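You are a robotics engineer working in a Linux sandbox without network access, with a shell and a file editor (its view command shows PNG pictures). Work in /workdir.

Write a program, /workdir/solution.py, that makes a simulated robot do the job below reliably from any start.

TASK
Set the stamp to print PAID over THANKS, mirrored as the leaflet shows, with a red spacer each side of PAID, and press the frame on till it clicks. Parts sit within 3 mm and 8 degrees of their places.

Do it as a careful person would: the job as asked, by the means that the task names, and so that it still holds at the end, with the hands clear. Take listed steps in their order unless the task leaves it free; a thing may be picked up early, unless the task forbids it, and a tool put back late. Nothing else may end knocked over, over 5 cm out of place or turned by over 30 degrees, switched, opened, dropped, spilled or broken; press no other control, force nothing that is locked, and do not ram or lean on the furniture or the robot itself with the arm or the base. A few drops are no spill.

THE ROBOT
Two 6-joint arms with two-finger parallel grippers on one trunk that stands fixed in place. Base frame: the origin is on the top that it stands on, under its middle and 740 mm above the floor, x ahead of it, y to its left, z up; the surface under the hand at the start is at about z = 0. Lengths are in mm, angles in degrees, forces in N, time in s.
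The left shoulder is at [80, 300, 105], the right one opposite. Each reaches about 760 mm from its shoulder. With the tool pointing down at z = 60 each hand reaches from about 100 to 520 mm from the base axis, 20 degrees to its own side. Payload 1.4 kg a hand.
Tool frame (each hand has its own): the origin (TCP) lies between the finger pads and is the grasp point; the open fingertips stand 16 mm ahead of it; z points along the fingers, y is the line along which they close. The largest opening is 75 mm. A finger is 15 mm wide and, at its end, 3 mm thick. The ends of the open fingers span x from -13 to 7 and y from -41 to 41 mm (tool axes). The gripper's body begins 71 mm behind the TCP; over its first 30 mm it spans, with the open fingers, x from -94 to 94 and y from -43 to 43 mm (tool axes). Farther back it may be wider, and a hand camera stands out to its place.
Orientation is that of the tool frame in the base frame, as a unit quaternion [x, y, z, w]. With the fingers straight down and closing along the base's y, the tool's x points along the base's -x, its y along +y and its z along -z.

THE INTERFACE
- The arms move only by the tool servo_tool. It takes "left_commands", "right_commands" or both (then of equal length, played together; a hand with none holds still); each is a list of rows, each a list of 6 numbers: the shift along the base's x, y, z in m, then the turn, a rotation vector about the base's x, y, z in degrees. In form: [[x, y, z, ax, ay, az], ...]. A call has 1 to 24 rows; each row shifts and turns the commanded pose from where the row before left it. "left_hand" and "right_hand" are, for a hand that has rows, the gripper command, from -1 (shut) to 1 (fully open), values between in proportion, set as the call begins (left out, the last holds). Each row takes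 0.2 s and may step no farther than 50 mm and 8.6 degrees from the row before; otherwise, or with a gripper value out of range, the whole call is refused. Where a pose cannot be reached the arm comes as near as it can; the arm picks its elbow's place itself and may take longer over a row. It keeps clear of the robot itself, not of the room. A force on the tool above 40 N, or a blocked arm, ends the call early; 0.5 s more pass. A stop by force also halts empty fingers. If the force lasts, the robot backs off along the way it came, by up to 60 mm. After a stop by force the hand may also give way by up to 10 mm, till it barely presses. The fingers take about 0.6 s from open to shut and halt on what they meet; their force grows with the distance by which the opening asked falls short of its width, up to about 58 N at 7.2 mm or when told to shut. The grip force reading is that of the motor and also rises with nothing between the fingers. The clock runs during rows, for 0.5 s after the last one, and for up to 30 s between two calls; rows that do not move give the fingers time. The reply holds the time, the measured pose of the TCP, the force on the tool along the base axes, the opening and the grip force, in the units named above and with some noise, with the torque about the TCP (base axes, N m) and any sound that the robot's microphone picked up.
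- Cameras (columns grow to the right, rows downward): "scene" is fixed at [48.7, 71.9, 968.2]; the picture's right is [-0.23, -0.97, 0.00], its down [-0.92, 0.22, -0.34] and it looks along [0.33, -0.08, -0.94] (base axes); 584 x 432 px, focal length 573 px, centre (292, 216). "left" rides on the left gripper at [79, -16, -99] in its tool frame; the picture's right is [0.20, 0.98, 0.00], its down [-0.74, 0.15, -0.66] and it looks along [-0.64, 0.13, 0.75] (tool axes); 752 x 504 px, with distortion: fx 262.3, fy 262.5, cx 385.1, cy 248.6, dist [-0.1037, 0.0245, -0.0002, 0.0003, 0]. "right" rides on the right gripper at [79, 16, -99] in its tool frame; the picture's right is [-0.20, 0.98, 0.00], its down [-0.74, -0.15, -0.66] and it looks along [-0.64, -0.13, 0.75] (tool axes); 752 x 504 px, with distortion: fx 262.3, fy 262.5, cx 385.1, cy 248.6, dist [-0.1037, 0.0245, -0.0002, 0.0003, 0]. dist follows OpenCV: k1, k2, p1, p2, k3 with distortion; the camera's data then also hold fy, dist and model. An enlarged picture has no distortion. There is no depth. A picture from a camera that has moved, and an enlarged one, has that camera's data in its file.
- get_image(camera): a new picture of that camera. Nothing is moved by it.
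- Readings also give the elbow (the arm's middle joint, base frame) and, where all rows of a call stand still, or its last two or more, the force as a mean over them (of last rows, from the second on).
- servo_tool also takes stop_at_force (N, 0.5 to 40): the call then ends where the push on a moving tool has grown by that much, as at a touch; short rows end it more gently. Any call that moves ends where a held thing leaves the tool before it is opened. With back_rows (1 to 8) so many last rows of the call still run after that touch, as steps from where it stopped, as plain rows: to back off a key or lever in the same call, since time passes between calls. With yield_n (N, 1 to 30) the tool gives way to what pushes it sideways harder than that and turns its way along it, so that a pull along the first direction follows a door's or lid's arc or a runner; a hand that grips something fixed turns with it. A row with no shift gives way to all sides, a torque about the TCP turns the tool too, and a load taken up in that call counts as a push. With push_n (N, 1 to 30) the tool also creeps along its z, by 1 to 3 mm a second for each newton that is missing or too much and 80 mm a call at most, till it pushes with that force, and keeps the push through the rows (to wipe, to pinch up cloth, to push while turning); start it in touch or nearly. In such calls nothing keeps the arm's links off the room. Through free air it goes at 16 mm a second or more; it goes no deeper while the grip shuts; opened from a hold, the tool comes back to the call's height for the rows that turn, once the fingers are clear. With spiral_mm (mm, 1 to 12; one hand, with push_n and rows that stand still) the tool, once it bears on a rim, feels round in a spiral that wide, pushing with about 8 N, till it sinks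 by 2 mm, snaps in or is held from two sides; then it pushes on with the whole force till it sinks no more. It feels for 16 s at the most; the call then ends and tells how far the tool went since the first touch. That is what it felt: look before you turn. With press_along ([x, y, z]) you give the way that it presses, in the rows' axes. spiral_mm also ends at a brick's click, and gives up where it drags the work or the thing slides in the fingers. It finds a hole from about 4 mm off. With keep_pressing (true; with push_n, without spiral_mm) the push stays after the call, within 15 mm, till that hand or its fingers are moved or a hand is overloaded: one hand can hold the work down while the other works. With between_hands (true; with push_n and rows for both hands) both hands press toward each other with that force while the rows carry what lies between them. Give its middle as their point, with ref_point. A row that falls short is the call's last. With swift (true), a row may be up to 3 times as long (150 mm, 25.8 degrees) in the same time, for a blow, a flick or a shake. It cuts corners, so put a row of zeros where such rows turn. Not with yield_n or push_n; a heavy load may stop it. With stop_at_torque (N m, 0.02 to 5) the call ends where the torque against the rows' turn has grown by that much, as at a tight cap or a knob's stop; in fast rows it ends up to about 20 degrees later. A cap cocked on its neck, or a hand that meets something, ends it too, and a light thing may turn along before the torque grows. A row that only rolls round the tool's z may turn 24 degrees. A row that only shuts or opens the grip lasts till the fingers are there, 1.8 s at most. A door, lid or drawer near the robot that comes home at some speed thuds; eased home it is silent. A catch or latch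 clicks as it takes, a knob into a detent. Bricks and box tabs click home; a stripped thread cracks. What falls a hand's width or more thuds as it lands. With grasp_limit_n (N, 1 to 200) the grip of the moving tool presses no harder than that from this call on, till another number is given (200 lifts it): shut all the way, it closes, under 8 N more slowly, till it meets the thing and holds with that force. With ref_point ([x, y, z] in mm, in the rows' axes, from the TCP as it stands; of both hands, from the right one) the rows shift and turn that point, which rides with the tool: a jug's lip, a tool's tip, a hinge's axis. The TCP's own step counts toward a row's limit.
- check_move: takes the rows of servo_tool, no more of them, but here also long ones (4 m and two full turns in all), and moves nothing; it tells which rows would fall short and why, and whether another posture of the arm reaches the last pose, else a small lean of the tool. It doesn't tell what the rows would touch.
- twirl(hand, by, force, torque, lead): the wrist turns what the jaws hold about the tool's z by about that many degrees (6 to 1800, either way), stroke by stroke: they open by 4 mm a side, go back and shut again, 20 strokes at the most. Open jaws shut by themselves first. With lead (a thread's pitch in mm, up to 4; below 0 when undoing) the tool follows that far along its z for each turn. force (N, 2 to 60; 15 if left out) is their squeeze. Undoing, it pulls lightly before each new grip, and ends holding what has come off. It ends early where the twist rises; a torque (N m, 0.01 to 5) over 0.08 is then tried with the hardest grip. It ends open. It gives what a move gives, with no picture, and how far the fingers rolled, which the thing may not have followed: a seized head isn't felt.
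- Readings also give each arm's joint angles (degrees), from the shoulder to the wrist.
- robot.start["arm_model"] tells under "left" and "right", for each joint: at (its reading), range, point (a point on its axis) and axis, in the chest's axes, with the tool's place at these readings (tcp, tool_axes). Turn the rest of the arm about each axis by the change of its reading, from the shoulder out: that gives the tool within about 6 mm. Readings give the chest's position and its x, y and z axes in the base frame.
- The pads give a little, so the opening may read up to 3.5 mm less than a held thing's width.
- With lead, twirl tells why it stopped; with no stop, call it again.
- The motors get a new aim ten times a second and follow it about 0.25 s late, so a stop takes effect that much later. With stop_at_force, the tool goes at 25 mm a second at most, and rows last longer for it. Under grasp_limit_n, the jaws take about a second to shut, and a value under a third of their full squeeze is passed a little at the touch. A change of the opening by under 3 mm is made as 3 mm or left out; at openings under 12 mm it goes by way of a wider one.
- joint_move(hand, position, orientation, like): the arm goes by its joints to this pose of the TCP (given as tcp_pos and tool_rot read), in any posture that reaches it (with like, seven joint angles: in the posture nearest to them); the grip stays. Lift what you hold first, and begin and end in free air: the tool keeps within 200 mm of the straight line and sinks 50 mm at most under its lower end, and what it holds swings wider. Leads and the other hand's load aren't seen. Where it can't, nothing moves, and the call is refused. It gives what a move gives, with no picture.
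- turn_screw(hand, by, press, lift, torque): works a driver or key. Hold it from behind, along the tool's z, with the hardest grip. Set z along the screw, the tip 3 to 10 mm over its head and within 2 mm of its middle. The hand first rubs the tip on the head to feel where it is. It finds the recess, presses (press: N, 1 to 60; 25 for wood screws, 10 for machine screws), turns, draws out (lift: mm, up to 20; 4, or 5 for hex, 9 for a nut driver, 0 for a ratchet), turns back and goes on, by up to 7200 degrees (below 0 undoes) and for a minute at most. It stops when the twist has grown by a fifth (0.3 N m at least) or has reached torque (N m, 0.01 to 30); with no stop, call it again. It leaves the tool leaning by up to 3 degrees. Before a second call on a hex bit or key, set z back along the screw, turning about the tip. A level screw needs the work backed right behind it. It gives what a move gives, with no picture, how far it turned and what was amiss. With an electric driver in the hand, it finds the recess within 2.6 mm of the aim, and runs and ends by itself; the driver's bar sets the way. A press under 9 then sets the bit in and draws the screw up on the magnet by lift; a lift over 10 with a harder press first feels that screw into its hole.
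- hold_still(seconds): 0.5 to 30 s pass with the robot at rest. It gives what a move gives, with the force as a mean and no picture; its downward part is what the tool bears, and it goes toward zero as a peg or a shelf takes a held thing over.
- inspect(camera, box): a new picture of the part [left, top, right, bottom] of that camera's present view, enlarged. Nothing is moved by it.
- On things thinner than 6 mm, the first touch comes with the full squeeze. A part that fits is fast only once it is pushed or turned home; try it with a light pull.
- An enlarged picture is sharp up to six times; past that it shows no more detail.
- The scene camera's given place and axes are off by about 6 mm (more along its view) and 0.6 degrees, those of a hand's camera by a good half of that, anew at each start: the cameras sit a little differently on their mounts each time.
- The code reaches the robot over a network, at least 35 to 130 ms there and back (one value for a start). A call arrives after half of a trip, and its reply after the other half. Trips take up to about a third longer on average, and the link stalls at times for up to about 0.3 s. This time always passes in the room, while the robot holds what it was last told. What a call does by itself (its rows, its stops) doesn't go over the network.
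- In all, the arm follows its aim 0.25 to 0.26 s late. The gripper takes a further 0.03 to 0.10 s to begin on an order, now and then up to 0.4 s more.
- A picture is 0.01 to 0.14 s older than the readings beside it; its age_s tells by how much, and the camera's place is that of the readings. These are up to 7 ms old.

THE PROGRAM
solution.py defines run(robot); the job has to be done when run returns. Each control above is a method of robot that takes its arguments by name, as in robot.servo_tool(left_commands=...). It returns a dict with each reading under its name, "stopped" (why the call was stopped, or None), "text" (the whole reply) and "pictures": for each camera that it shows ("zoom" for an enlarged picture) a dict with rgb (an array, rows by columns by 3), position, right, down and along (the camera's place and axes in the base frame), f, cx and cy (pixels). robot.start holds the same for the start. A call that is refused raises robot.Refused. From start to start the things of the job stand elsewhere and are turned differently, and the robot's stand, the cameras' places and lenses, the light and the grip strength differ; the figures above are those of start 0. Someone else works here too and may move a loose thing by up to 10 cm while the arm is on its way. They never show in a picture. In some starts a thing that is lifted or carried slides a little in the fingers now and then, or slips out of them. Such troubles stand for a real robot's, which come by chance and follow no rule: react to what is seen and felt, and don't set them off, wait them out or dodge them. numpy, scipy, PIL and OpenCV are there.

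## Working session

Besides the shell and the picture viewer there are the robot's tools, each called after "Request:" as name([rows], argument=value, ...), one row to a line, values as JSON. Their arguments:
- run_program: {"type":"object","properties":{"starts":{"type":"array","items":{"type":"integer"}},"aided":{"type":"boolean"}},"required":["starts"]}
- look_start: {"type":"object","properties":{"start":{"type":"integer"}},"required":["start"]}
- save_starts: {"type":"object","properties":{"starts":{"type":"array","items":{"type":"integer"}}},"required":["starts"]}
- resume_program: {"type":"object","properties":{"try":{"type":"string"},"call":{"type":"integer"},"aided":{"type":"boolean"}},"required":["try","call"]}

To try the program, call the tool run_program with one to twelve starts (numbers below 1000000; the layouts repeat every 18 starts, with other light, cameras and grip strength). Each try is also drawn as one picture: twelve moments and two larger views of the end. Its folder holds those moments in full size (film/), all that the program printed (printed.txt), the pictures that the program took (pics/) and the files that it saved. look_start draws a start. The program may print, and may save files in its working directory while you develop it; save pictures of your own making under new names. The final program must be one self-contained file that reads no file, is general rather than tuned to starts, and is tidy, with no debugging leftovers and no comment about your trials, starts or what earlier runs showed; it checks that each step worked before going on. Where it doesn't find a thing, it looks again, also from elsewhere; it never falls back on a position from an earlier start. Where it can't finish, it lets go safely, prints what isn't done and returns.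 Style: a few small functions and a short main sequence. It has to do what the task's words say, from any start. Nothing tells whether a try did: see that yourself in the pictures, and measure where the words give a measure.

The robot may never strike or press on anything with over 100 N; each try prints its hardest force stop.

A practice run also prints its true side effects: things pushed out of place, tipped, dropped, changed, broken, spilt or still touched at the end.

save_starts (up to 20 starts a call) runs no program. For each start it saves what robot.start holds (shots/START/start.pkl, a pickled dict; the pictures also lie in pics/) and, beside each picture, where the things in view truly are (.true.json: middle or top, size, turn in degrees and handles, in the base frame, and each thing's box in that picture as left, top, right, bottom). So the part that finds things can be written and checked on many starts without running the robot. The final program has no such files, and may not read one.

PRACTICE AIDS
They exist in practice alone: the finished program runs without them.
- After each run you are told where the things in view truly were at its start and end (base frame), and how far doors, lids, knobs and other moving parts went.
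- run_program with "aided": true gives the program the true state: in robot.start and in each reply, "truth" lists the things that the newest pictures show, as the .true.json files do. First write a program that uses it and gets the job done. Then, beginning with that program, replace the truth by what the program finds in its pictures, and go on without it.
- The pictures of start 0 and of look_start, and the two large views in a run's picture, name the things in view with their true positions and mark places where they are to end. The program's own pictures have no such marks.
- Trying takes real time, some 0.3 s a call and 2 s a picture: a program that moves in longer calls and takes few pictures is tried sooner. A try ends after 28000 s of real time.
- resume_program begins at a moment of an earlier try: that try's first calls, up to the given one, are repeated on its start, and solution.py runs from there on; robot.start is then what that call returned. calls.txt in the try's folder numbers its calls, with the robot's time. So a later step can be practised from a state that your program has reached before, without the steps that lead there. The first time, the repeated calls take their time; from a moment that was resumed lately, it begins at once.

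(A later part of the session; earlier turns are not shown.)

View /workdir/pics/s.png

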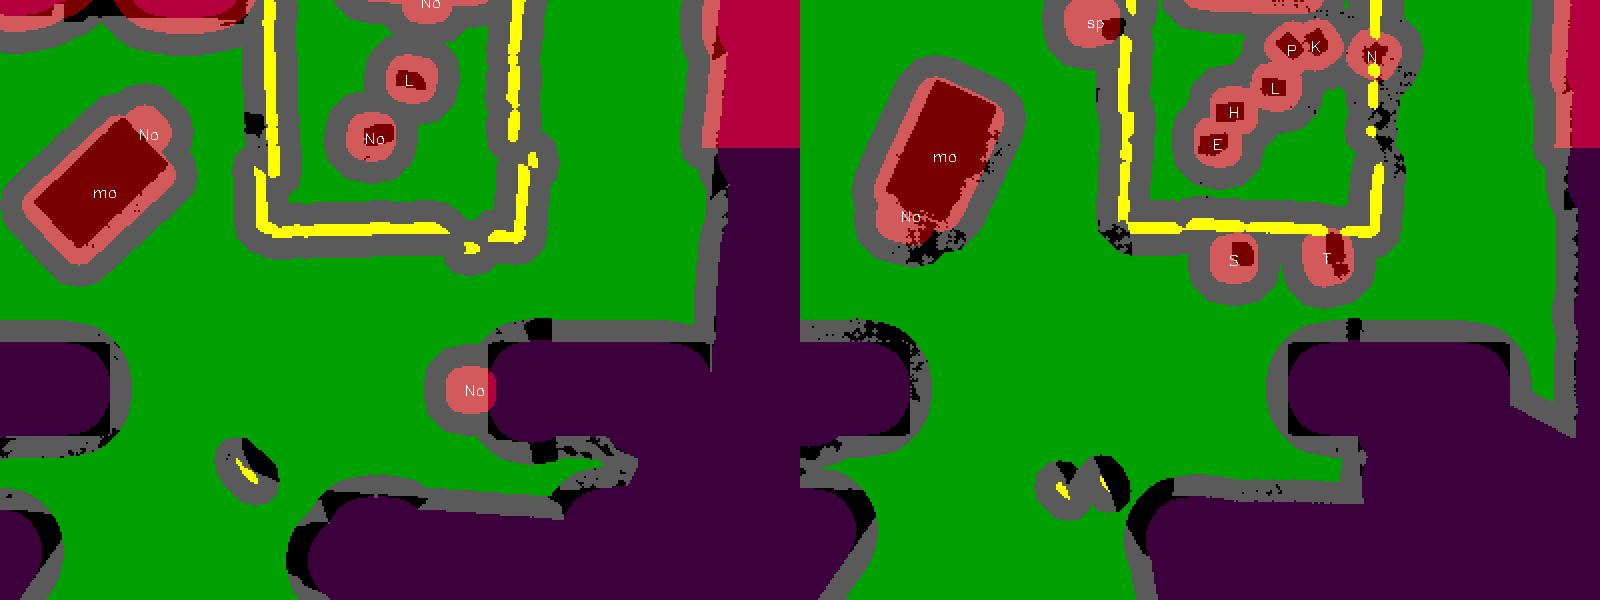

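```bash
cd /workdir; cat src/c_vision.py src/e_ground.py
```

```text
# ---------------------------------------------------------------- seeing

STANDING, LYING = [np.eye(3)], [rot(x=90), rot(y=90)]
LEANING = [rot(y=pitch) @ rot(x=roll) @ rot(y=90) for pitch in range(-45, 46, 15) for roll in range(0, 180, 15)]


def camera_pose(picture):
    return pose(picture["position"], rot(*rotvec(np.array([picture["right"], picture["down"], picture["along"]]).T)))


class View:
    """A hand camera's picture, with the camera's place."""

    def __init__(self, picture, T, screens=()):
        self.T, self.eye, self.to_camera = T, T[:3, 3], inv(T)
        self.picture, self.screens = picture, list(screens)  # screens: (pose, boxes) of what stands in the way
        self.f = np.array([picture["f"], picture.get("fy", picture["f"])])
        self.centre = np.array([picture["cx"], picture["cy"]]) - .5
        self.k1, self.k2 = picture.get("dist", (0, 0))[:2]
        self.size = np.array(picture["rgb"].shape[1::-1])
        r, g, b = cv2.split(np.log(cv2.GaussianBlur(picture["rgb"].astype("f4"), (0, 0), .8) + 12))
        self.image = cv2.merge([g, 3 * ((r + b) / 2 - g), r - b])  # brightness, lack of green, warmth

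    def pixels(self, points):
        q = apply(self.to_camera, points)
        x = q[..., :2] / np.maximum(q[..., 2:], 1)
        r = np.minimum((x * x).sum(-1, keepdims=True), 5)
        return self.centre + self.f * x * (1 + self.k1 * r + self.k2 * r * r)

    def rays(self, uv):
        x = seen = (uv - self.centre) / self.f
        for _ in range(8):
            r = (x * x).sum(-1, keepdims=True)
            x = seen / (1 + self.k1 * r + self.k2 * r * r)
        return unit(x @ self.T[:3, :2].T + self.T[:3, 2])

    def scale(self, point):
        """Pixels a millimetre at this point."""
        return norm(self.pixels(point + self.T[:3, 0]) - self.pixels(point))

    def sample(self, uv, image=None):
        image = self.image if image is None else image
        values = cv2.remap(image, uv.reshape(len(uv), -1, 2).astype("f4"), None, cv2.INTER_LINEAR,
                           borderMode=cv2.BORDER_REPLICATE)
        return values.reshape(uv.shape[:-1] + image.shape[2:])

    def shows(self, points):
        uv = self.pixels(points)
        seen = ((uv > 3) & (uv < self.size - 4)).all(-1)
        for T, boxes in self.screens:
            seen &= ~hidden(apply(inv(T), points), apply(inv(T), self.eye), boxes)
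        return seen


def edge_peaks(view, lines, weight, run, normal, spread):
    """Offsets along the normals at which the picture has an edge, with their strengths."""
    steps, half = np.linspace(-3 * spread - 1, 3 * spread + 1, 33), max(1, spread / 3)
    across = (steps[:, None] + [-half, half])[:, :, None, None] * normal[:, None, None, None, None]
    lengthwise = np.linspace(-.5, .5, 7)[:, None] * run[:, None, None, None, None]
    colour = view.sample(view.pixels(lines)[:, :, None, None, None] + across + lengthwise).mean(4)
    contrast = np.sqrt(norm(colour[:, :, :, 1] - colour[:, :, :, 0], axis=3) + .02) - .2
    g = np.maximum((contrast * weight[..., None]).sum(1), 0)
    left, mid, right = g[:, :-2], g[:, 1:-1], g[:, 2:]
    between = np.clip((right - left) / (2 * (2 * mid - left - right) + 1e-9), -.5, .5) * (steps[1] - steps[0])
    return steps[1:-1] + between, (mid / (g.max(1, keepdims=True) + .05)) ** 2 * ((mid > left) & (mid >= right))


def fit(view, shape, T, spreads=None, slack=(10, 10, 10, 4, 4, 4)):
    """Pull a pose onto the picture's edges. Gives the pose and the share of edges that were found."""
    start, prior, share = T, np.diag(1 / np.square(slack)), 0
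    for spread in spreads or (1.5, 1, .6, .4, .25, .15)[0 if shape.radius > 30 else 2:]:
        spread = max(spread * view.scale(T[:3, 3]), .6)
        points, runs, lines, weight = shape.edges(apply(inv(T), view.eye))
        seen = view.shows(apply(T, points))
        if seen.mean() < .25:
            return T, 0
        points, runs, lines, weight = points[seen], runs[seen], lines[seen], weight[seen]
        uv = view.pixels(apply(T, points))
        run = view.pixels(apply(T, points + runs)) - uv
        normal = unit(run[:, ::-1] * [-1, 1])
        J = np.stack([((view.pixels(apply(nudge(T, e / 100), points)) - uv) * normal).sum(1) * 100
                      for e in np.eye(6)], 1)
        places, strength = edge_peaks(view, apply(T, lines), weight, run, normal, spread)
        worth = weight.max(1) * norm(run, axis=1) / norm(run, axis=1).mean()
        step = np.zeros(6)
        for _ in range(5):
            w = strength * np.exp(-.5 * ((places - (J @ step)[:, None]) / spread) ** 2)
            aim, found = (w * places).sum(1) / (w.sum(1) + 1e-9), w.sum(1) / (w.sum(1) + .15)
            k = found * worth / (2 * spread ** 2)
            step = np.linalg.solve(J.T @ (J * k[:, None]) + prior, J.T @ (k * aim) + prior @ offset(T, start))
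        T, share = nudge(T, step), np.average(found, weights=worth) / .85
    return T, share


def search(view, shape, poses, reach, cell):
    """Slide each pose across the picture to where its edges agree best. The best come first."""
    centre = poses[0][:3, 3]
    pitch, mid = view.scale(centre) * cell, view.pixels(centre)
    r = int(reach / cell)
    n = int(1.4 * shape.radius / cell) + r
    ticks = np.arange(-n, n + 1) * pitch
    crop = view.sample(mid + np.stack(np.meshgrid(ticks, ticks), -1), cv2.GaussianBlur(view.image, (0, 0), pitch / 2))
    gx, gy = cv2.Sobel(crop, -1, 1, 0) / 4, cv2.Sobel(crop, -1, 0, 1) / 4
    layers = []
    for a in np.arange(12) * np.pi / 12:
        c, s = float(np.cos(a)), float(np.sin(a))
        edge = np.maximum(norm(gx * c + gy * s, axis=2) - norm(gy * c - gx * s, axis=2), 0)
        layers.append(cv2.GaussianBlur(edge / (edge + .1), (0, 0), .8))
    windows = np.lib.stride_tricks.sliding_window_view(np.array(layers), (2 * r + 1, 2 * r + 1), (1, 2))
    results = []
    for T in poses:
        _, runs, lines, weight = shape.edges(apply(inv(T), view.eye))
        points = lines[np.arange(len(lines)), weight.argmax(1)]
        uv = view.pixels(apply(T, points))
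        run = view.pixels(apply(T, points + runs)) - uv
        layer = np.rint(np.arctan2(run[:, 0], -run[:, 1]) * 12 / np.pi).astype(int) % 12
        u, v = np.clip(np.rint((uv - mid) / pitch).astype(int) + n - r, 0, 2 * (n - r)).T
        worth = (weight.max(1) * norm(run, axis=1) * (.05 + view.shows(apply(T, points)))).astype("f4")
        scores = np.tensordot(worth / worth.sum(), windows[layer, v, u], 1)
        row, column = np.unravel_index(scores.argmax(), scores.shape)
        results.append((scores.max(), pose(view.T[:3, :2] @ [column - r, row - r] * cell) @ T))
    return [T for _, T in sorted(results, key=lambda result: -result[0])]


def ink_map(view, point):
    """How much darker than their surroundings strokes of a letter's width are."""
    width = int(3.2 * view.scale(point)) * 2 + 1
    return cv2.morphologyEx(view.image[..., 0], cv2.MORPH_BLACKHAT, np.ones((width, width), "u1"))


def read_letter(view, ink, T):
    """The letter on the block's +z end: agreement, name and the pose in which it is upright."""
    results = []
    for quarter in range(4):
        turned = T @ turn(z=90 * quarter)
        face = view.sample(view.pixels(apply(turned, GRID)), ink)
        for name, template in TEMPLATES.items():
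            _, score, _, (u, v) = cv2.minMaxLoc(cv2.matchTemplate(face, template, cv2.TM_CCOEFF_NORMED))
            results.append((score * min(1, face.std() / .12), name, turned @ pose(((u - 6) / 2, (v - 5) / 2, 0))))
    return max(results, key=lambda result: result[0])


def letter_in_front(view, T):
    """Whether the block's +z end, which the camera sees, is the one that is black with the letter."""
    ends = apply(T, [(GRID[6:-6, 8:-8] + z * Z) * side for side in (1, -1) for z in (-2.5, -1, .5)]).reshape(2, -1, 3)
    near, far = (np.percentile(np.where(view.shows(end), view.sample(view.pixels(end))[:, 0], 9), 2) for end in ends)
    body = np.percentile(view.sample(view.pixels(apply(T, SHAPES[UNREAD].points * .6)))[:, 0], 75)
    return near < min(far, body - 1.05 - min(1.4 * unit(view.eye - T[:3, 3]) @ T[:3, 2], .7))


def name_block(view, ink, T):
    """Work out what a box-shaped fit may be. Gives scores, names and poses."""
    T = T if (view.eye - T[:3, 3]) @ T[:3, 2] > 0 else T @ turn(x=180)
    eye = unit(apply(inv(T), view.eye))
    agreement, name, upright = read_letter(view, ink, T)
    if agreement > .55 and eye[2] > .3:
        upright, share = fit(view, SHAPES[name], upright)
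        yield share + read_letter(view, ink, upright)[0] - .8, name, upright
    T, share = fit(view, SHAPES[UNREAD], T, (.25, .15))
    face = GRID[10:-10, 10:-10] * (1, 2, 0)
    side = (face + 8 * np.sign(eye[1]) * Z)[..., [0, 2, 1]] if abs(eye[1]) > abs(eye[0]) else (
        face + 7 * np.sign(eye[0]) * Z)[..., [2, 0, 1]]
    inked = np.percentile(view.sample(view.pixels(apply(T, side)), ink), 85) > .25
    yield share - .05 - .3 * inked - .15 * (abs(T[2, 2]) > .5), UNREAD, T if letter_in_front(view, T) else T @ turn(x=180)


def red(view, T):
    return np.median(view.sample(view.pixels(apply(T, GRID[10:-10, 12:-12] - 4 * Z)))[..., 1]) > .6


def plain(view, point):
    """Whether the picture has no edges around a point."""
    patch = view.sample(view.pixels(point + GRID * (1.5, 1.5, 0) @ view.T[:3, :3].T), cv2.GaussianBlur(view.image, (0, 0), 2))
    return np.percentile(norm(np.gradient(patch, .75, axis=(0, 1)), axis=(0, 3)), 95) < .17


def candidates(view, kind, point, rests, pitch, reach):
    """Scored fits of a part that rests in one of these ways near the point."""
    shape, ink, large = SHAPES[kind], ink_map(view, point), kind in (MOUNT, FRAME)
    poses = [pose(view.eye + (point - view.eye) * scale, rot(z=yaw) @ rest) for rest in rests
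             for scale in ((1, .94, 1.06) if len(rests) < 4 else (1,)) for yaw in range(0, 360 if kind == MOUNT else 180, pitch)]
    for T in search(view, shape, poses, reach, 1.5 if large else .7)[:4]:
        T, share = fit(view, shape, T)
        for score, name, T in name_block(view, ink, T) if kind == UNREAD else [(share, kind, T)]:
            yield score - (1 if large else .08) * Thing(name, T).leaning, name, T


def identify(view, kind, point):
    """The name and pose of the thing near this point; no name if nothing fits. Unusual poses are tried when others fit ill."""
    large, score = kind in (MOUNT, FRAME), -9
    rounds = [(9, STANDING, 10, 9), (9, LYING, 10, 9), (.85, LEANING, 15, 9), (.7, STANDING + LYING, 10, 18)]
    for enough, *way in [(9, STANDING, 5, 24)] if large else rounds:
        for result in candidates(view, kind, point, *way) if score < enough else ():
            if result[0] > score:
                score, name, T = result
    if abs(T[2, 3] - point[2]) > 27 or score < (.48 if large else .7) or not large and red(view, T) != (name == SPACER):
        return None, pose(point)
    return name, T @ turn(x=180) if name == SPACER and T[2, 2] < -.5 else T


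def follow(view, thing, reach, slack=(10, 10, 10, 2.5, 2.5, 4)):
    """Find a thing again within this reach of where it was. Tells whether that worked."""
    large = thing.shape.radius > 30
    poses = [pose((thing.place - view.eye) * s) @ thing.T for s in ((0, -.07, .07) if reach > 10 else (0,))]
    fits = [fit(view, thing.shape, T, slack=slack) for T in search(view, thing.shape, poses, reach, 1 if large else .7)]
    T, share = max(fits, key=lambda result: result[1])
    if not large:  # a block's tilt shows only in its narrow side faces, which are easily mistaken
        top = pose(T[:3, 3] + 10 * unit(view.eye - T[:3, 3]))
        fits = [fit(view, thing.shape, top @ turn(x, y) @ inv(top) @ T, slack=slack) for x, y in product((0, -8, 8), repeat=2)]
        T, share = max(fits, key=lambda result: result[1] - .006 * Thing(None, result[0]).tilt)
    elif reach > 10:
        T, share = fit(view, thing.shape, T, slack=slack)
    found = share > (.45 if large else .66)
    if found:
        thing.T = T
    return found


# ---------------------------------------------------------------- the table from above

CELL = 2
TABLE = np.stack(np.meshgrid(np.arange(-250, 750, CELL), np.arange(-550, 550, CELL), [10], indexing="ij"), -1)[:, :, 0]
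PLATES = (abs(abs(TABLE[..., :2] - (60, 0)) - (0, 300)) < (44, 108)).all(-1)  # on which the arms stand


def disc(radius):
    return cv2.getStructuringElement(cv2.MORPH_ELLIPSE, (int(radius / CELL) * 2 + 1,) * 2)


def morph(mask, operation, radius):
    return cv2.morphologyEx(mask.astype("u1"), operation, disc(radius)) > 0


def room(mask):
    """How far each cell is from the mask's edge."""
    return CELL * np.minimum(cv2.distanceTransform(mask.astype("u1"), cv2.DIST_L2, 5), 999)


def patches(mask):
    """The connected parts of a mask, each as a mask."""
    count, labels = cv2.connectedComponents(mask.astype("u1"))
    return (labels == i for i in range(1, count))


def cells(points):
    index = np.rint((points[..., :2] - TABLE[0, 0, :2]) / CELL).astype(int)
    return tuple(np.moveaxis(np.clip(index, 0, np.subtract(TABLE.shape[:2], 1)), -1, 0))


class Overhead:
    """A view laid flat on the table, sorted by colour into ground (table or board) and things."""

    def __init__(self, view):
        rays = unit(TABLE - view.eye)
        self.eye, self.steep = view.eye, -rays[..., 2]
        seen = (self.steep > .48) & (rays @ view.T[:3, 2] > .45) & ~PLATES
        seen[seen] = view.shows(TABLE[seen])
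        self.seen = morph(seen, cv2.MORPH_ERODE, 4)
        _, pink, warmth = cv2.split(view.sample(view.pixels(TABLE)))
        tint = pink / 3 - .12 * warmth
        values = np.sort(tint[self.seen])
        third = len(values) // 3
        self.tint = tint - values[third // 2 + (values[third:] - values[:-third]).argmin()]
        self.blue = self.seen & (warmth < np.percentile(warmth[self.seen & (self.tint < .02)], 20) - .5)
        self.other = morph(self.seen & (self.tint > .04) & ~self.blue, cv2.MORPH_CLOSE, 2)
        self.ground = self.seen & ~self.other & ~self.blue
        inner = morph(self.ground, cv2.MORPH_ERODE, 4)
        warmest, coldest = (s * cv2.dilate(np.where(inner, s * warmth, -9), disc(6)) for s in (1, -1))
        self.step = warmest - coldest > .3  # the board's edges

    def spots(self):
        """Patches of the size of a part: the likely kind and the middle of each, the nearest first."""
        large = morph(self.other, cv2.MORPH_OPEN, 17)
        frames = morph(morph(self.blue, cv2.MORPH_CLOSE, 14), cv2.MORPH_OPEN, 14)
        small = morph(self.other & ~morph(large | frames, cv2.MORPH_DILATE, 4), cv2.MORPH_OPEN, 4)
        spots = []
        for kind, mask, least, most, height, rim in ((UNREAD, small, 130, 1500, 16, 6), (MOUNT, large, 4000, 16000, 32, 12),
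                                                     (FRAME, frames, 4000, 9000, 10, 12)):
            for patch in patches(mask):
                middle, around = TABLE[patch].mean(0), morph(patch, cv2.MORPH_DILATE, rim) & ~patch
                if (least < patch.sum() * CELL ** 2 < most and self.ground[around].mean() > .5
                        and self.steep[cells(middle)] > .6 and trunk_room(np.linspace(middle, self.eye, 20)) > 10):
                    spacer = kind == UNREAD and np.median(self.tint[patch]) > .17
                    spots.append((SPACER if spacer else kind, at_height(self.eye, middle, height)))
        return sorted(spots, key=lambda spot: norm(spot[1] - self.eye))


def at_height(eye, point, height):
    return eye + (point - eye) * (eye[2] - height) / (eye[2] - point[2])


class Bench:
    """What the hands have seen of the table."""

    def __init__(self):
        self.things, self.steep = [], np.zeros(TABLE.shape[:2])
        self.staged, self.tried = np.zeros(3), []  # where a part was last set down, and where that did not help
        self.ground, self.step, self.swings = self.steep > 0, self.steep > 0, cycle((0, -10, 10))

    def named(self, *names):
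        return [thing for thing in self.things if thing.name in names]

    def known(self, kind, point):
        """The thing that a spot is taken to be."""
        kinds = (kind,) if kind in (MOUNT, FRAME, SPACER) else (*GLYPHS, UNREAD)
        near = [t for t in self.named(*kinds) if apart(t.place, point) < 14 + t.shape.radius * .7]
        return min(near, key=lambda thing: apart(thing.place, point), default=None)

    def remove(self, *things):
        self.things = [thing for thing in self.things if thing not in things]

    def forget_blocks(self):
        """They stay as things in the way."""
        for thing in self.named(*GLYPHS, UNREAD, SPACER):
            thing.name = None

    def examine(self, arm, kind, point):
        """Enlarge a spot and note what it is."""
        view = arm.look(point, SHAPES[kind].radius + 18)
        if kind in (SPACER, UNREAD) and plain(view, point):
            return None
        name, T = identify(view, kind, point)
        if name is None and kind in (SPACER, UNREAD):
            name, T = identify(view, UNREAD if kind == SPACER else SPACER, point)
        old, new = self.known(name or kind, T[:3, 3]), Thing(name, T)
        if name is None and (old or kind in (MOUNT, FRAME)):
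            return None
        self.remove(old, *self.named(*{name} & {MOUNT, FRAME}), *(t for t in self.named(None) if apart(t.place, point) < 25))
        self.things.append(new)
        return new if name else None

    def register(self, flat, spots):
        """Shift the things in view together onto their spots, for each arm's readings err in a way of their own."""
        things = [t for t in self.things if t.name != MOUNT and flat.steep[cells(t.place)] > .55]
        shifts = np.array([(point - t.place) * (1, 1, 0) for t in things for _, point in spots if apart(point, t.place) < 35])
        agreeing = max((shifts[norm(shifts - shift, axis=1) < 7] for shift in sorted(shifts, key=norm)), key=len, default=[])
        for thing in things if len(agreeing) > 2 else []:
            thing.T = pose(agreeing.mean(0)) @ thing.T

    def scan(self, arm, near=None):
        """Bring up to date what the hand's camera shows. Gives the thing nearest to the point, looked at closely."""
        view = arm.look(hiding=True)
        flat = Overhead(view)
        spots = sorted(flat.spots(), key=lambda spot: 0 if near is None else apart(spot[1], near))
        self.register(flat, spots)
        first = self.examine(arm, *spots[0]) if spots else None
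        if first:
            arm.level(first)
        flat = Overhead(arm.view(view.picture, hiding=True))
        better = flat.seen & (flat.steep > np.minimum(self.steep, .8))
        self.steep[better], self.ground[better], self.step[better] = flat.steep[better], flat.ground[better], flat.step[better]
        bare, found = room(flat.ground & (flat.steep > .6)) > 20, [first]
        for kind, point in flat.spots():
            thing = self.known(kind, point)
            if thing is None or thing not in found and thing.name == UNREAD and thing.upright:
                thing = self.examine(arm, kind, point)
            elif thing not in found and kind not in (MOUNT, FRAME) and flat.steep[cells(point)] > .75:
                thing.T[:3, 3] = at_height(flat.eye, point, thing.place[2])
            found.append(thing)
        self.things = [t for t in self.things if t in found or t.name == MOUNT or not (
            bare[cells(t.place)] or any(f.name == t.name and apart(f.place, t.place) < 40 for f in filter(None, found)))]
        for large in self.named(MOUNT, FRAME):
            self.things = [t for t in self.things if t.name in (MOUNT, FRAME) or (
                abs(apply(inv(large.T), t.place))[:2] > ((50, 25) if t.name else (66, 42))).any()]
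        return first

    def solid(self):
        """Where large things stand, or nothing has been seen."""
        return morph(~self.ground, cv2.MORPH_OPEN, 42)

    def heights(self, margin, without=None):
        """How high things may stand in each cell. The leaflet ahead leans back."""
        heights = np.where(TABLE[..., 0] > 300, 2 * room(morph(self.solid(), cv2.MORPH_DILATE, margin)), 0).astype("f4")
        for thing in self.things:
            if thing is not without:
                outline = cv2.convexHull(np.stack(cells(thing.points)[::-1], 1).astype("i4"))
                top = 53 if thing.name == MOUNT else np.ptp(thing.points[:, 2]) + 10
                layer = cv2.dilate(cv2.fillConvexPoly(0 * heights, outline, float(top)), disc(margin))
                heights = np.maximum(heights, layer)
        return heights


def trunk_room(points):
    """How far the points stay from the robot's trunk, which has a wide foot and reaches back as it rises."""
    x, y, z = points.T
    return (np.hypot(x - np.clip(x, -.33 * np.maximum(z - 80, 0), 0), y) - np.interp(z, (35, 50, 80), (50, 38, 30))).min()


def headroom(heights, points):
    """How far the points stay above the things."""
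    below = heights[cells(points)]
    return np.where(below > 0, points[:, 2] - below, 99).min()


def clearance(heights, points):
    return min(headroom(heights, points), trunk_room(points))
```

```bash
cd /workdir; cat src/f_plan.py src/g_act.py
```

```text
# ---------------------------------------------------------------- choosing grips and places

LEANS = (0, -12, 12, -24, 24, -36, 36)  # above 0 the fingers' heel comes down, below 0 the camera
SIDES = (X, -X, Y, -Y)
HOVER = 45


def grips(thing, cants=(0,)):
    """Tool poses that take the thing across two faces, the most upright first. A cant tips the hand sideways."""
    for lean, cant, axis, sense in product(LEANS, cants, (1,) if thing.name == FRAME else (1, 0, 2), (1, -1)):
        if abs(thing.T[2, axis]) < .4:
            standing = thing.name != FRAME and abs(thing.T[2, 2]) > .7
            tips = 13 if standing else 2 if thing.name == FRAME else 9 if thing.leaning else 4 + abs(cant) / 5
            across = unit(sense * thing.T[:3, axis] * (1, 1, 0))
            yield (pose([*thing.place[:2], thing.foot + tips + 7 * np.sin(np.radians(abs(lean)))], np.c_[np.cross(Z, across), across, -Z])
                   @ pose((standing * np.clip(lean / 6, -4, 0), 0, 0)) @ turn(x=cant) @ turn(y=lean) @ pose(-TIP))


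def in_hand(thing, grip):
    """The thing in the tool's axes, once the fingers have squared it up."""
    T = inv(grip) @ thing.T
    across = T[:3, abs(T[1, :3]).argmax()]
    return Thing(thing.name, pose(T[:3, 3] * (1, 0, 1), aligning(across * np.sign(across[1]), Y) @ T[:3, :3]))


def fits(arm, grip, gap, heights, foot=0):
    """Whether the open hand has room at this pose, and reaches it from above."""
    points = arm.points(raised(grip, -foot), gap)
    return headroom(heights, points) > 2 and trunk_room(points) > 3 and arm.reaches(grip, raised(grip, 38))


def easy(arm, grip):
    """Whether a pose is well within the joints' limits, with the camera and the wrist well away from the arm's foot."""
    camera, wrist = (arm.place_of(p)[0] for p in apply(grip, [arm.camera[:3, 3], WRIST]))
    return camera > 115 and wrist > 165 and arm.ease(grip) > 10


def seatable(load, T):
    """Whether a thing held like this is square and upright, with no fingertip standing out toward its neighbour."""
    edge = apply(inv(T), np.linspace((7, 0, 16), (7, 0, -4), 11))
    return T[1, 1] > .995 and T[2, 2] < -.88 and (edge[edge[:, 2] < 14, 0] > .7 - load.shape.size[0] / 2).all()


def seating(bench, left, load, slot, spare=2):
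    """The likeness of a held thing with which the hand can set it in the slot, the camera over the filled side."""
    for T in load.likenesses():
        tool = slot @ inv(T)
        if (seatable(load, T) and left.ease(tool, raised(tool, HOVER)) > spare
                and route(bench, left, raised(tool, HOVER), pose(unit(left.foot - slot[:3, 3]) * (spare + 3)) @ tool)):
            return T


def rest_lean(load, up):
    """The lean at which a held thing, let go, comes to rest with this side up."""
    for T in load.likenesses():
        x, y, z = T[:3, :3] @ up
        lean = np.degrees(np.arctan2(x, -z))
        if abs(y) < .3 and abs(lean) < 61:
            return np.clip(lean, -40, 40), T


def useful(arm, thing, heights):
    """Whether the hand could take it from here and seat it, or else stand it up."""
    for grip in grips(thing):
        load, steep = in_hand(thing, grip), .9 if thing.name == FRAME else .99
        if load.T[1, 1] > .9 and load.T[2, 2] < -steep if thing.upright else rest_lean(load, Z):
            if easy(arm, grip) and fits(arm, grip, round(load.width + 12), heights):
                return True
    return False


def staging(bench, arm, taker, load, ups, without=None):
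    """Tool poses for setting a held thing down on clear, even ground where it is of use to the arm that takes it next."""
    def rank(spot):
        radius, own_radius = taker.place_of(spot)[0], arm.place_of(spot)[0]
        return radius > 410, .1 * max(radius, own_radius) - min(free[cells(spot)], 50)

    def placings(lean, T):
        for spot, roll in product(spots, (0, 30, -30, 60, -60, 90, -90)):
            tool = pose(spot) @ turn(z=heading(spot - arm.foot) + roll) @ DOWN @ turn(y=lean) @ pose(-T[:3, 3])
            up = (tool @ T)[:3, abs((tool @ T)[2, :3]).argmax()]
            rest = Thing(load.name, pose(spot, aligning(up * np.sign(up[2]), Z) @ (tool @ T)[:3, :3]))
            if free[cells(rest.points)].min() > 8:
                yield raised(tool, -rest.foot), Thing(load.name, raised(rest.T, -rest.foot))

    heights = bench.heights(16, without)
    free = room(~bench.step & ~bench.solid() & (heights == 0))
    spots = sorted((p for p in TABLE[::10, ::10].reshape(-1, 3) if p[0] > 130 and free[cells(p)] > 22
                    and 215 < taker.place_of(p)[0] < 455 and 170 < arm.place_of(p)[0] < 430 and taker.place_of(p)[1] > -15
                    and all(apart(p, tried) > 30 for tried in bench.tried[-3:]) and not taker.misses(p)), key=rank)
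    for lean, T in filter(None, (rest_lean(load, up) for up in ups)):
        for tool, rest in islice(placings(lean, T), 200):
            if (fits(arm, tool, round(load.width + 12), heights)
                    and any(useful(taker, Thing(load.name, like), heights) for like in rest.likenesses())):
                yield tool, rest


def choose_grip(bench, arm, left, thing, slot):
    """A grip that brings the thing a step on: into its slot, upright to the left hand, or at least nearer."""
    heights, spares = bench.heights(3, thing), (7, 3) * (arm is left and thing.name != UNREAD)
    tests = [lambda load, spare=spare: seating(bench, left, load, slot, spare) is not None for spare in spares] + [
        lambda load, ups=ups: any(staging(bench, arm, left, load, ups, thing)) for ups in ([Z], SIDES)]
    for cants in ((0,), (15, -15))[:1 if thing.name == FRAME else 2]:
        options = [g for g in grips(thing, cants) if fits(arm, g, round(in_hand(thing, g).width + 12), heights, thing.foot)
                   and not any((abs(offset(g, T)) < (30, 30, 30, 9, 9, 9)).all() for T in arm.missed)]
        options.sort(key=lambda g: -min(arm.ease(g, raised(g, 38)), 7) - min(trunk_room(arm.points(g, 28)), 25) / 3)
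        allowed = lru_cache(lambda i: route(bench, arm, raised(options[i], 38), options[i]))
        for test, i in product(tests, range(len(options))):
            if test(in_hand(thing, options[i])) and allowed(i):
                return options[i]
    raise OutOfReach(f"the {arm.name} hand has no grip on the {thing.name}")


def route(bench, arm, goal, *onward):
    """A short way to a pose that keeps well clear of the things and that the robot allows, or None."""
    heights, ends = bench.heights(15), (arm.pose, goal)
    spare = [clearance(heights, arm.points(T)) - 2 for T in ends]

    def ways():
        tight, (first, last, back) = [], ([[], *([hub] for hub in arm.hubs(T))] for T in (*ends, arm.before))
        first += [[arm.before, *hub] for hub in back if spare[0] < 25]
        for via in sorted((a + b for a, b in product(first, last)), key=len):
            way = arm.path(*via, goal)
            lack = max(min(35, *(s + .4 * apart(T[:3, 3], end[:3, 3]) for s, end in zip(spare, ends)))
                       - clearance(heights, arm.points(T)) for T in way[1:])
            if lack <= 0:
                yield via, way
            elif lack < 25:
                tight.append((lack, via, way))
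        yield from (entry[1:] for entry in sorted(tight, key=lambda entry: entry[0])[:2])

    for via, way in ways():
        objection = arm.objection(*via, goal, *onward)
        if not objection or "no clear posture" in objection:
            return None if objection else way
    return None


# ---------------------------------------------------------------- moving things

SURVEY = {  # radius, bearing and lean of the poses from which each hand looks the table over
    "left": ((300, 0, 0), (300, 33, 0), (300, 62, 0), (170, 85, 18), (230, 135, 0), (150, 45, 0), (170, 0, 0)),
    "right": ((300, 0, 0), (300, 25, 0), (300, 50, 0), (425, 37, 12), (420, 22, 12), (410, 3, 12),
              (175, -5, -15), (160, 55, -15), (135, 105, 3)),
}
REST = (210, -15, 125)


def travel(bench, arm, *goals, gap=75):
    """Go to the first of these poses that can be reached, and come to rest. An empty hand opens this wide."""
    way = next(filter(None, (route(bench, arm, goal) for goal in goals if arm.reaches(goal))), None)
    if way is None:
        raise OutOfReach(f"the {arm.name} arm has no way there")
    arm.before = arm.pose
    if arm.play(rows(way + way[-1:] * 3), None if arm.load else gap)["stopped"]:
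        raise Setback(f"the {arm.name} arm was stopped on its way")


def lift(arm, height):
    while height > 20 and not arm.reaches(raised(arm.pose, height)):
        height -= 5
    goal = raised(arm.pose, height)
    arm.move(goal)
    if goal[2, 3] - arm.pose[2, 3] > 8:
        arm.move(raised(arm.pose, goal[2, 3] - arm.pose[2, 3]))


def park(bench, arm):
    rest = arm.polar(*REST)
    if apart(arm.pose[:3, 3], rest[:3, 3]) > 30:
        with suppress(Setback):
            travel(bench, arm, rest)


def lookouts(arm, swing=0):
    return [arm.polar(radius, bearing + swing, 110, lean) for radius, bearing, lean in SURVEY[arm.name]]


def calibrate(arm):
    views = []
    for T in lookouts(arm)[2::-1] + [arm.polar(*REST)]:
        arm.play(rows(arm.path(T)), 75)
        views.append(arm.look(apply(arm.pose, (6, 0, 15)), 48))
    arm.calibrate(views)


def survey(bench, arm, swing):
    for T in lookouts(arm, swing):
        if arm.place_of(T[:3, 3])[0] < 350 or headroom(bench.heights(12), arm.points(T)) > 10:
            with suppress(Setback):
                travel(bench, arm, T)
                bench.scan(arm)
    park(bench, arm)


def visit(bench, arm, point):
    """Look at a place from close by. Gives the thing that is nearest to it."""
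    bearing, heights = heading(point - arm.foot), bench.heights(12)
    asides = (95, -95) if arm.holds(FRAME) else (0,)
    views = [pose([*point[:2], 15]) @ turn(z=bearing + roll) @ DOWN @ turn(y=lean) @ pose((-ahead, aside, -95))
             for ahead, lean in ((30, 0), (30, 20), (-25, 0), (-25, -15), (-60, -15), (-60, 0))
             for roll, aside in product((0, 45, -45, 90, -90), asides)]
    views += sorted((T for T in lookouts(arm) if apply(inv(T @ arm.camera), point)[2] > 100
                     and apart(T[:3, 3], point) < 130), key=lambda T: apart(T[:3, 3], point))
    views = [T for T in views if clearance(heights, arm.points(T)) > 15 and arm.place_of(T[:3, 3])[0] > 130]
    travel(bench, arm, *views)
    return bench.scan(arm, point)


def approach(bench, arm, thing):
    """Look closely at a thing, which may have been moved. Gives it as it is now."""
    name, seen = thing.name, visit(bench, arm, thing.place)
    names = (name, UNREAD) if name != UNREAD else (*GLYPHS, UNREAD)
    if seen and seen.name in names and apart(seen.place, thing.place) < 40:
        bench.remove(thing)
    if thing in bench.things:
        seen = bench.examine(arm, name if name in (MOUNT, FRAME, SPACER) else UNREAD, thing.place)
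        if seen:
            arm.level(seen)
        elif name != MOUNT:
            thing.name = None
            arm.missed.append(thing.T)
    if not (seen and seen.name in names):
        raise Setback(f"the {name} is not where it was")
    for large in bench.named(MOUNT, FRAME):
        if 0 < apart(large.place, seen.place) < 110 and name != MOUNT:
            bench.examine(arm, large.name, large.place)
            debug("beside", large.name, large.place, *[t.place for t in bench.named(large.name)])
    return seen


def check_load(arm):
    """See how the held thing sits in the fingers, where it is squeezed and may slide or turn. Tells if it was seen."""
    thing, across = arm.carried(), abs(arm.load.T[1, :3]).round()
    shape = thing.shape.scaled(1 + across * min(0, (arm.gap + 1.1) / arm.load.width - 1))
    view = arm.look(thing.place, shape.radius + 9)
    T, share = fit(view, shape, search(view, shape, [thing.T], 9, .7)[0], slack=np.r_[3, 3, 3, .1 + 6 * across])
    if share < .85:
        T, share = fit(view, shape, T, slack=(3, 3, 3, 8, 8, 8))
    debug("load", thing.name, (inv(arm.pose) @ T)[:3, 3], offset(thing.T, T), round(share, 2), arm.gap, fitted(view, thing.name))
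    if share > .68:
        arm.load.T = inv(arm.pose) @ T
    return share > .68


def take(bench, arm, thing, grip):
    held, first, relation = in_hand(thing, grip), thing.T.copy(), pose(-thing.place) @ grip
    travel(bench, arm, raised(grip, 38), gap=held.width + 12)
    height, reach = 38, 24
    for _ in range(8):
        if not follow(arm.look(thing.place, thing.shape.radius + reach + 3), thing, reach):
            raise Setback(f"the {thing.name} is not where it was")
        arm.level(thing)
        grip = pose(thing.place, rot(z=rotvec(thing.T @ inv(first))[2])) @ relation
        if apart(grip[:3, 3], arm.pose[:3, 3]) < 3 or height == 38:
            height = {38: 24, 24: 7, 7: 0}[height]
        arm.move(raised(grip, height), 10)
        if height == 0:
            break
        reach = 5
    else:
        raise Setback(f"the hand did not settle over the {thing.name}")
    if norm(grip[:3, 3] - arm.pose[:3, 3]) > 1.3:
        arm.move(grip)
    debug("grip", offset(grip, arm.pose))
    if norm(grip[:3, 3] - arm.pose[:3, 3]) > 5:
        arm.missed.append(grip)
        raise Setback(f"the {arm.name} hand did not get down to the {thing.name}")
    arm.grip(0)
    held.T[[0, 2], 3] = apply(inv(arm.pose), thing.place)[[0, 2]]
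    arm.load = held
    bench.remove(thing)
    lift(arm, 55)


def lower(arm, depth, step=3):
    """Go down till the hand is held up, and ease off. Tells whether it touched."""
    start, lags = arm.pose[2, 3], []
    for i in range(1, int(depth / step) + 1):
        arm.play([[0, 0, -step / 1000, 0, 0, 0]])
        lags.append(arm.pose[2, 3] - (start - i * step))
        if i > 2 and lags[-1] > np.median(lags[1:-1][:4]) + 3:
            arm.play([[0, 0, .002, 0, 0, 0]])
            return True
    return False


def let_go(arm, spare=12):
    arm.grip(arm.load.width + spare)
    arm.load = None
    lift(arm, 45)


def set_down(bench, arm, left):
    """Set the load down where the left hand can go on with it, or else where this hand can take it afresh."""
    def plan():
        for taker, ups in product((left, arm), ([Z], SIDES)):
            for tool, rest in staging(bench, arm, taker, arm.load, ups):
                if route(bench, arm, raised(tool, 38), tool):
                    return tool, rest
        raise Setback(f"no room for the {arm.load.name}")

    visit(bench, arm, plan()[1].place)
    check_load(arm)
    tool, rest = plan()
    travel(bench, arm, raised(tool, 38))
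    arm.move(raised(tool, 26))
    lower(arm, 48)
    rest.T[:3, 3] = arm.carried().place
    let_go(arm)
    bench.things.append(rest)
    if not rest.upright or apart(rest.place, bench.staged) < 20:
        bench.tried.append(rest.place.copy())
    bench.staged = rest.place.copy()
```

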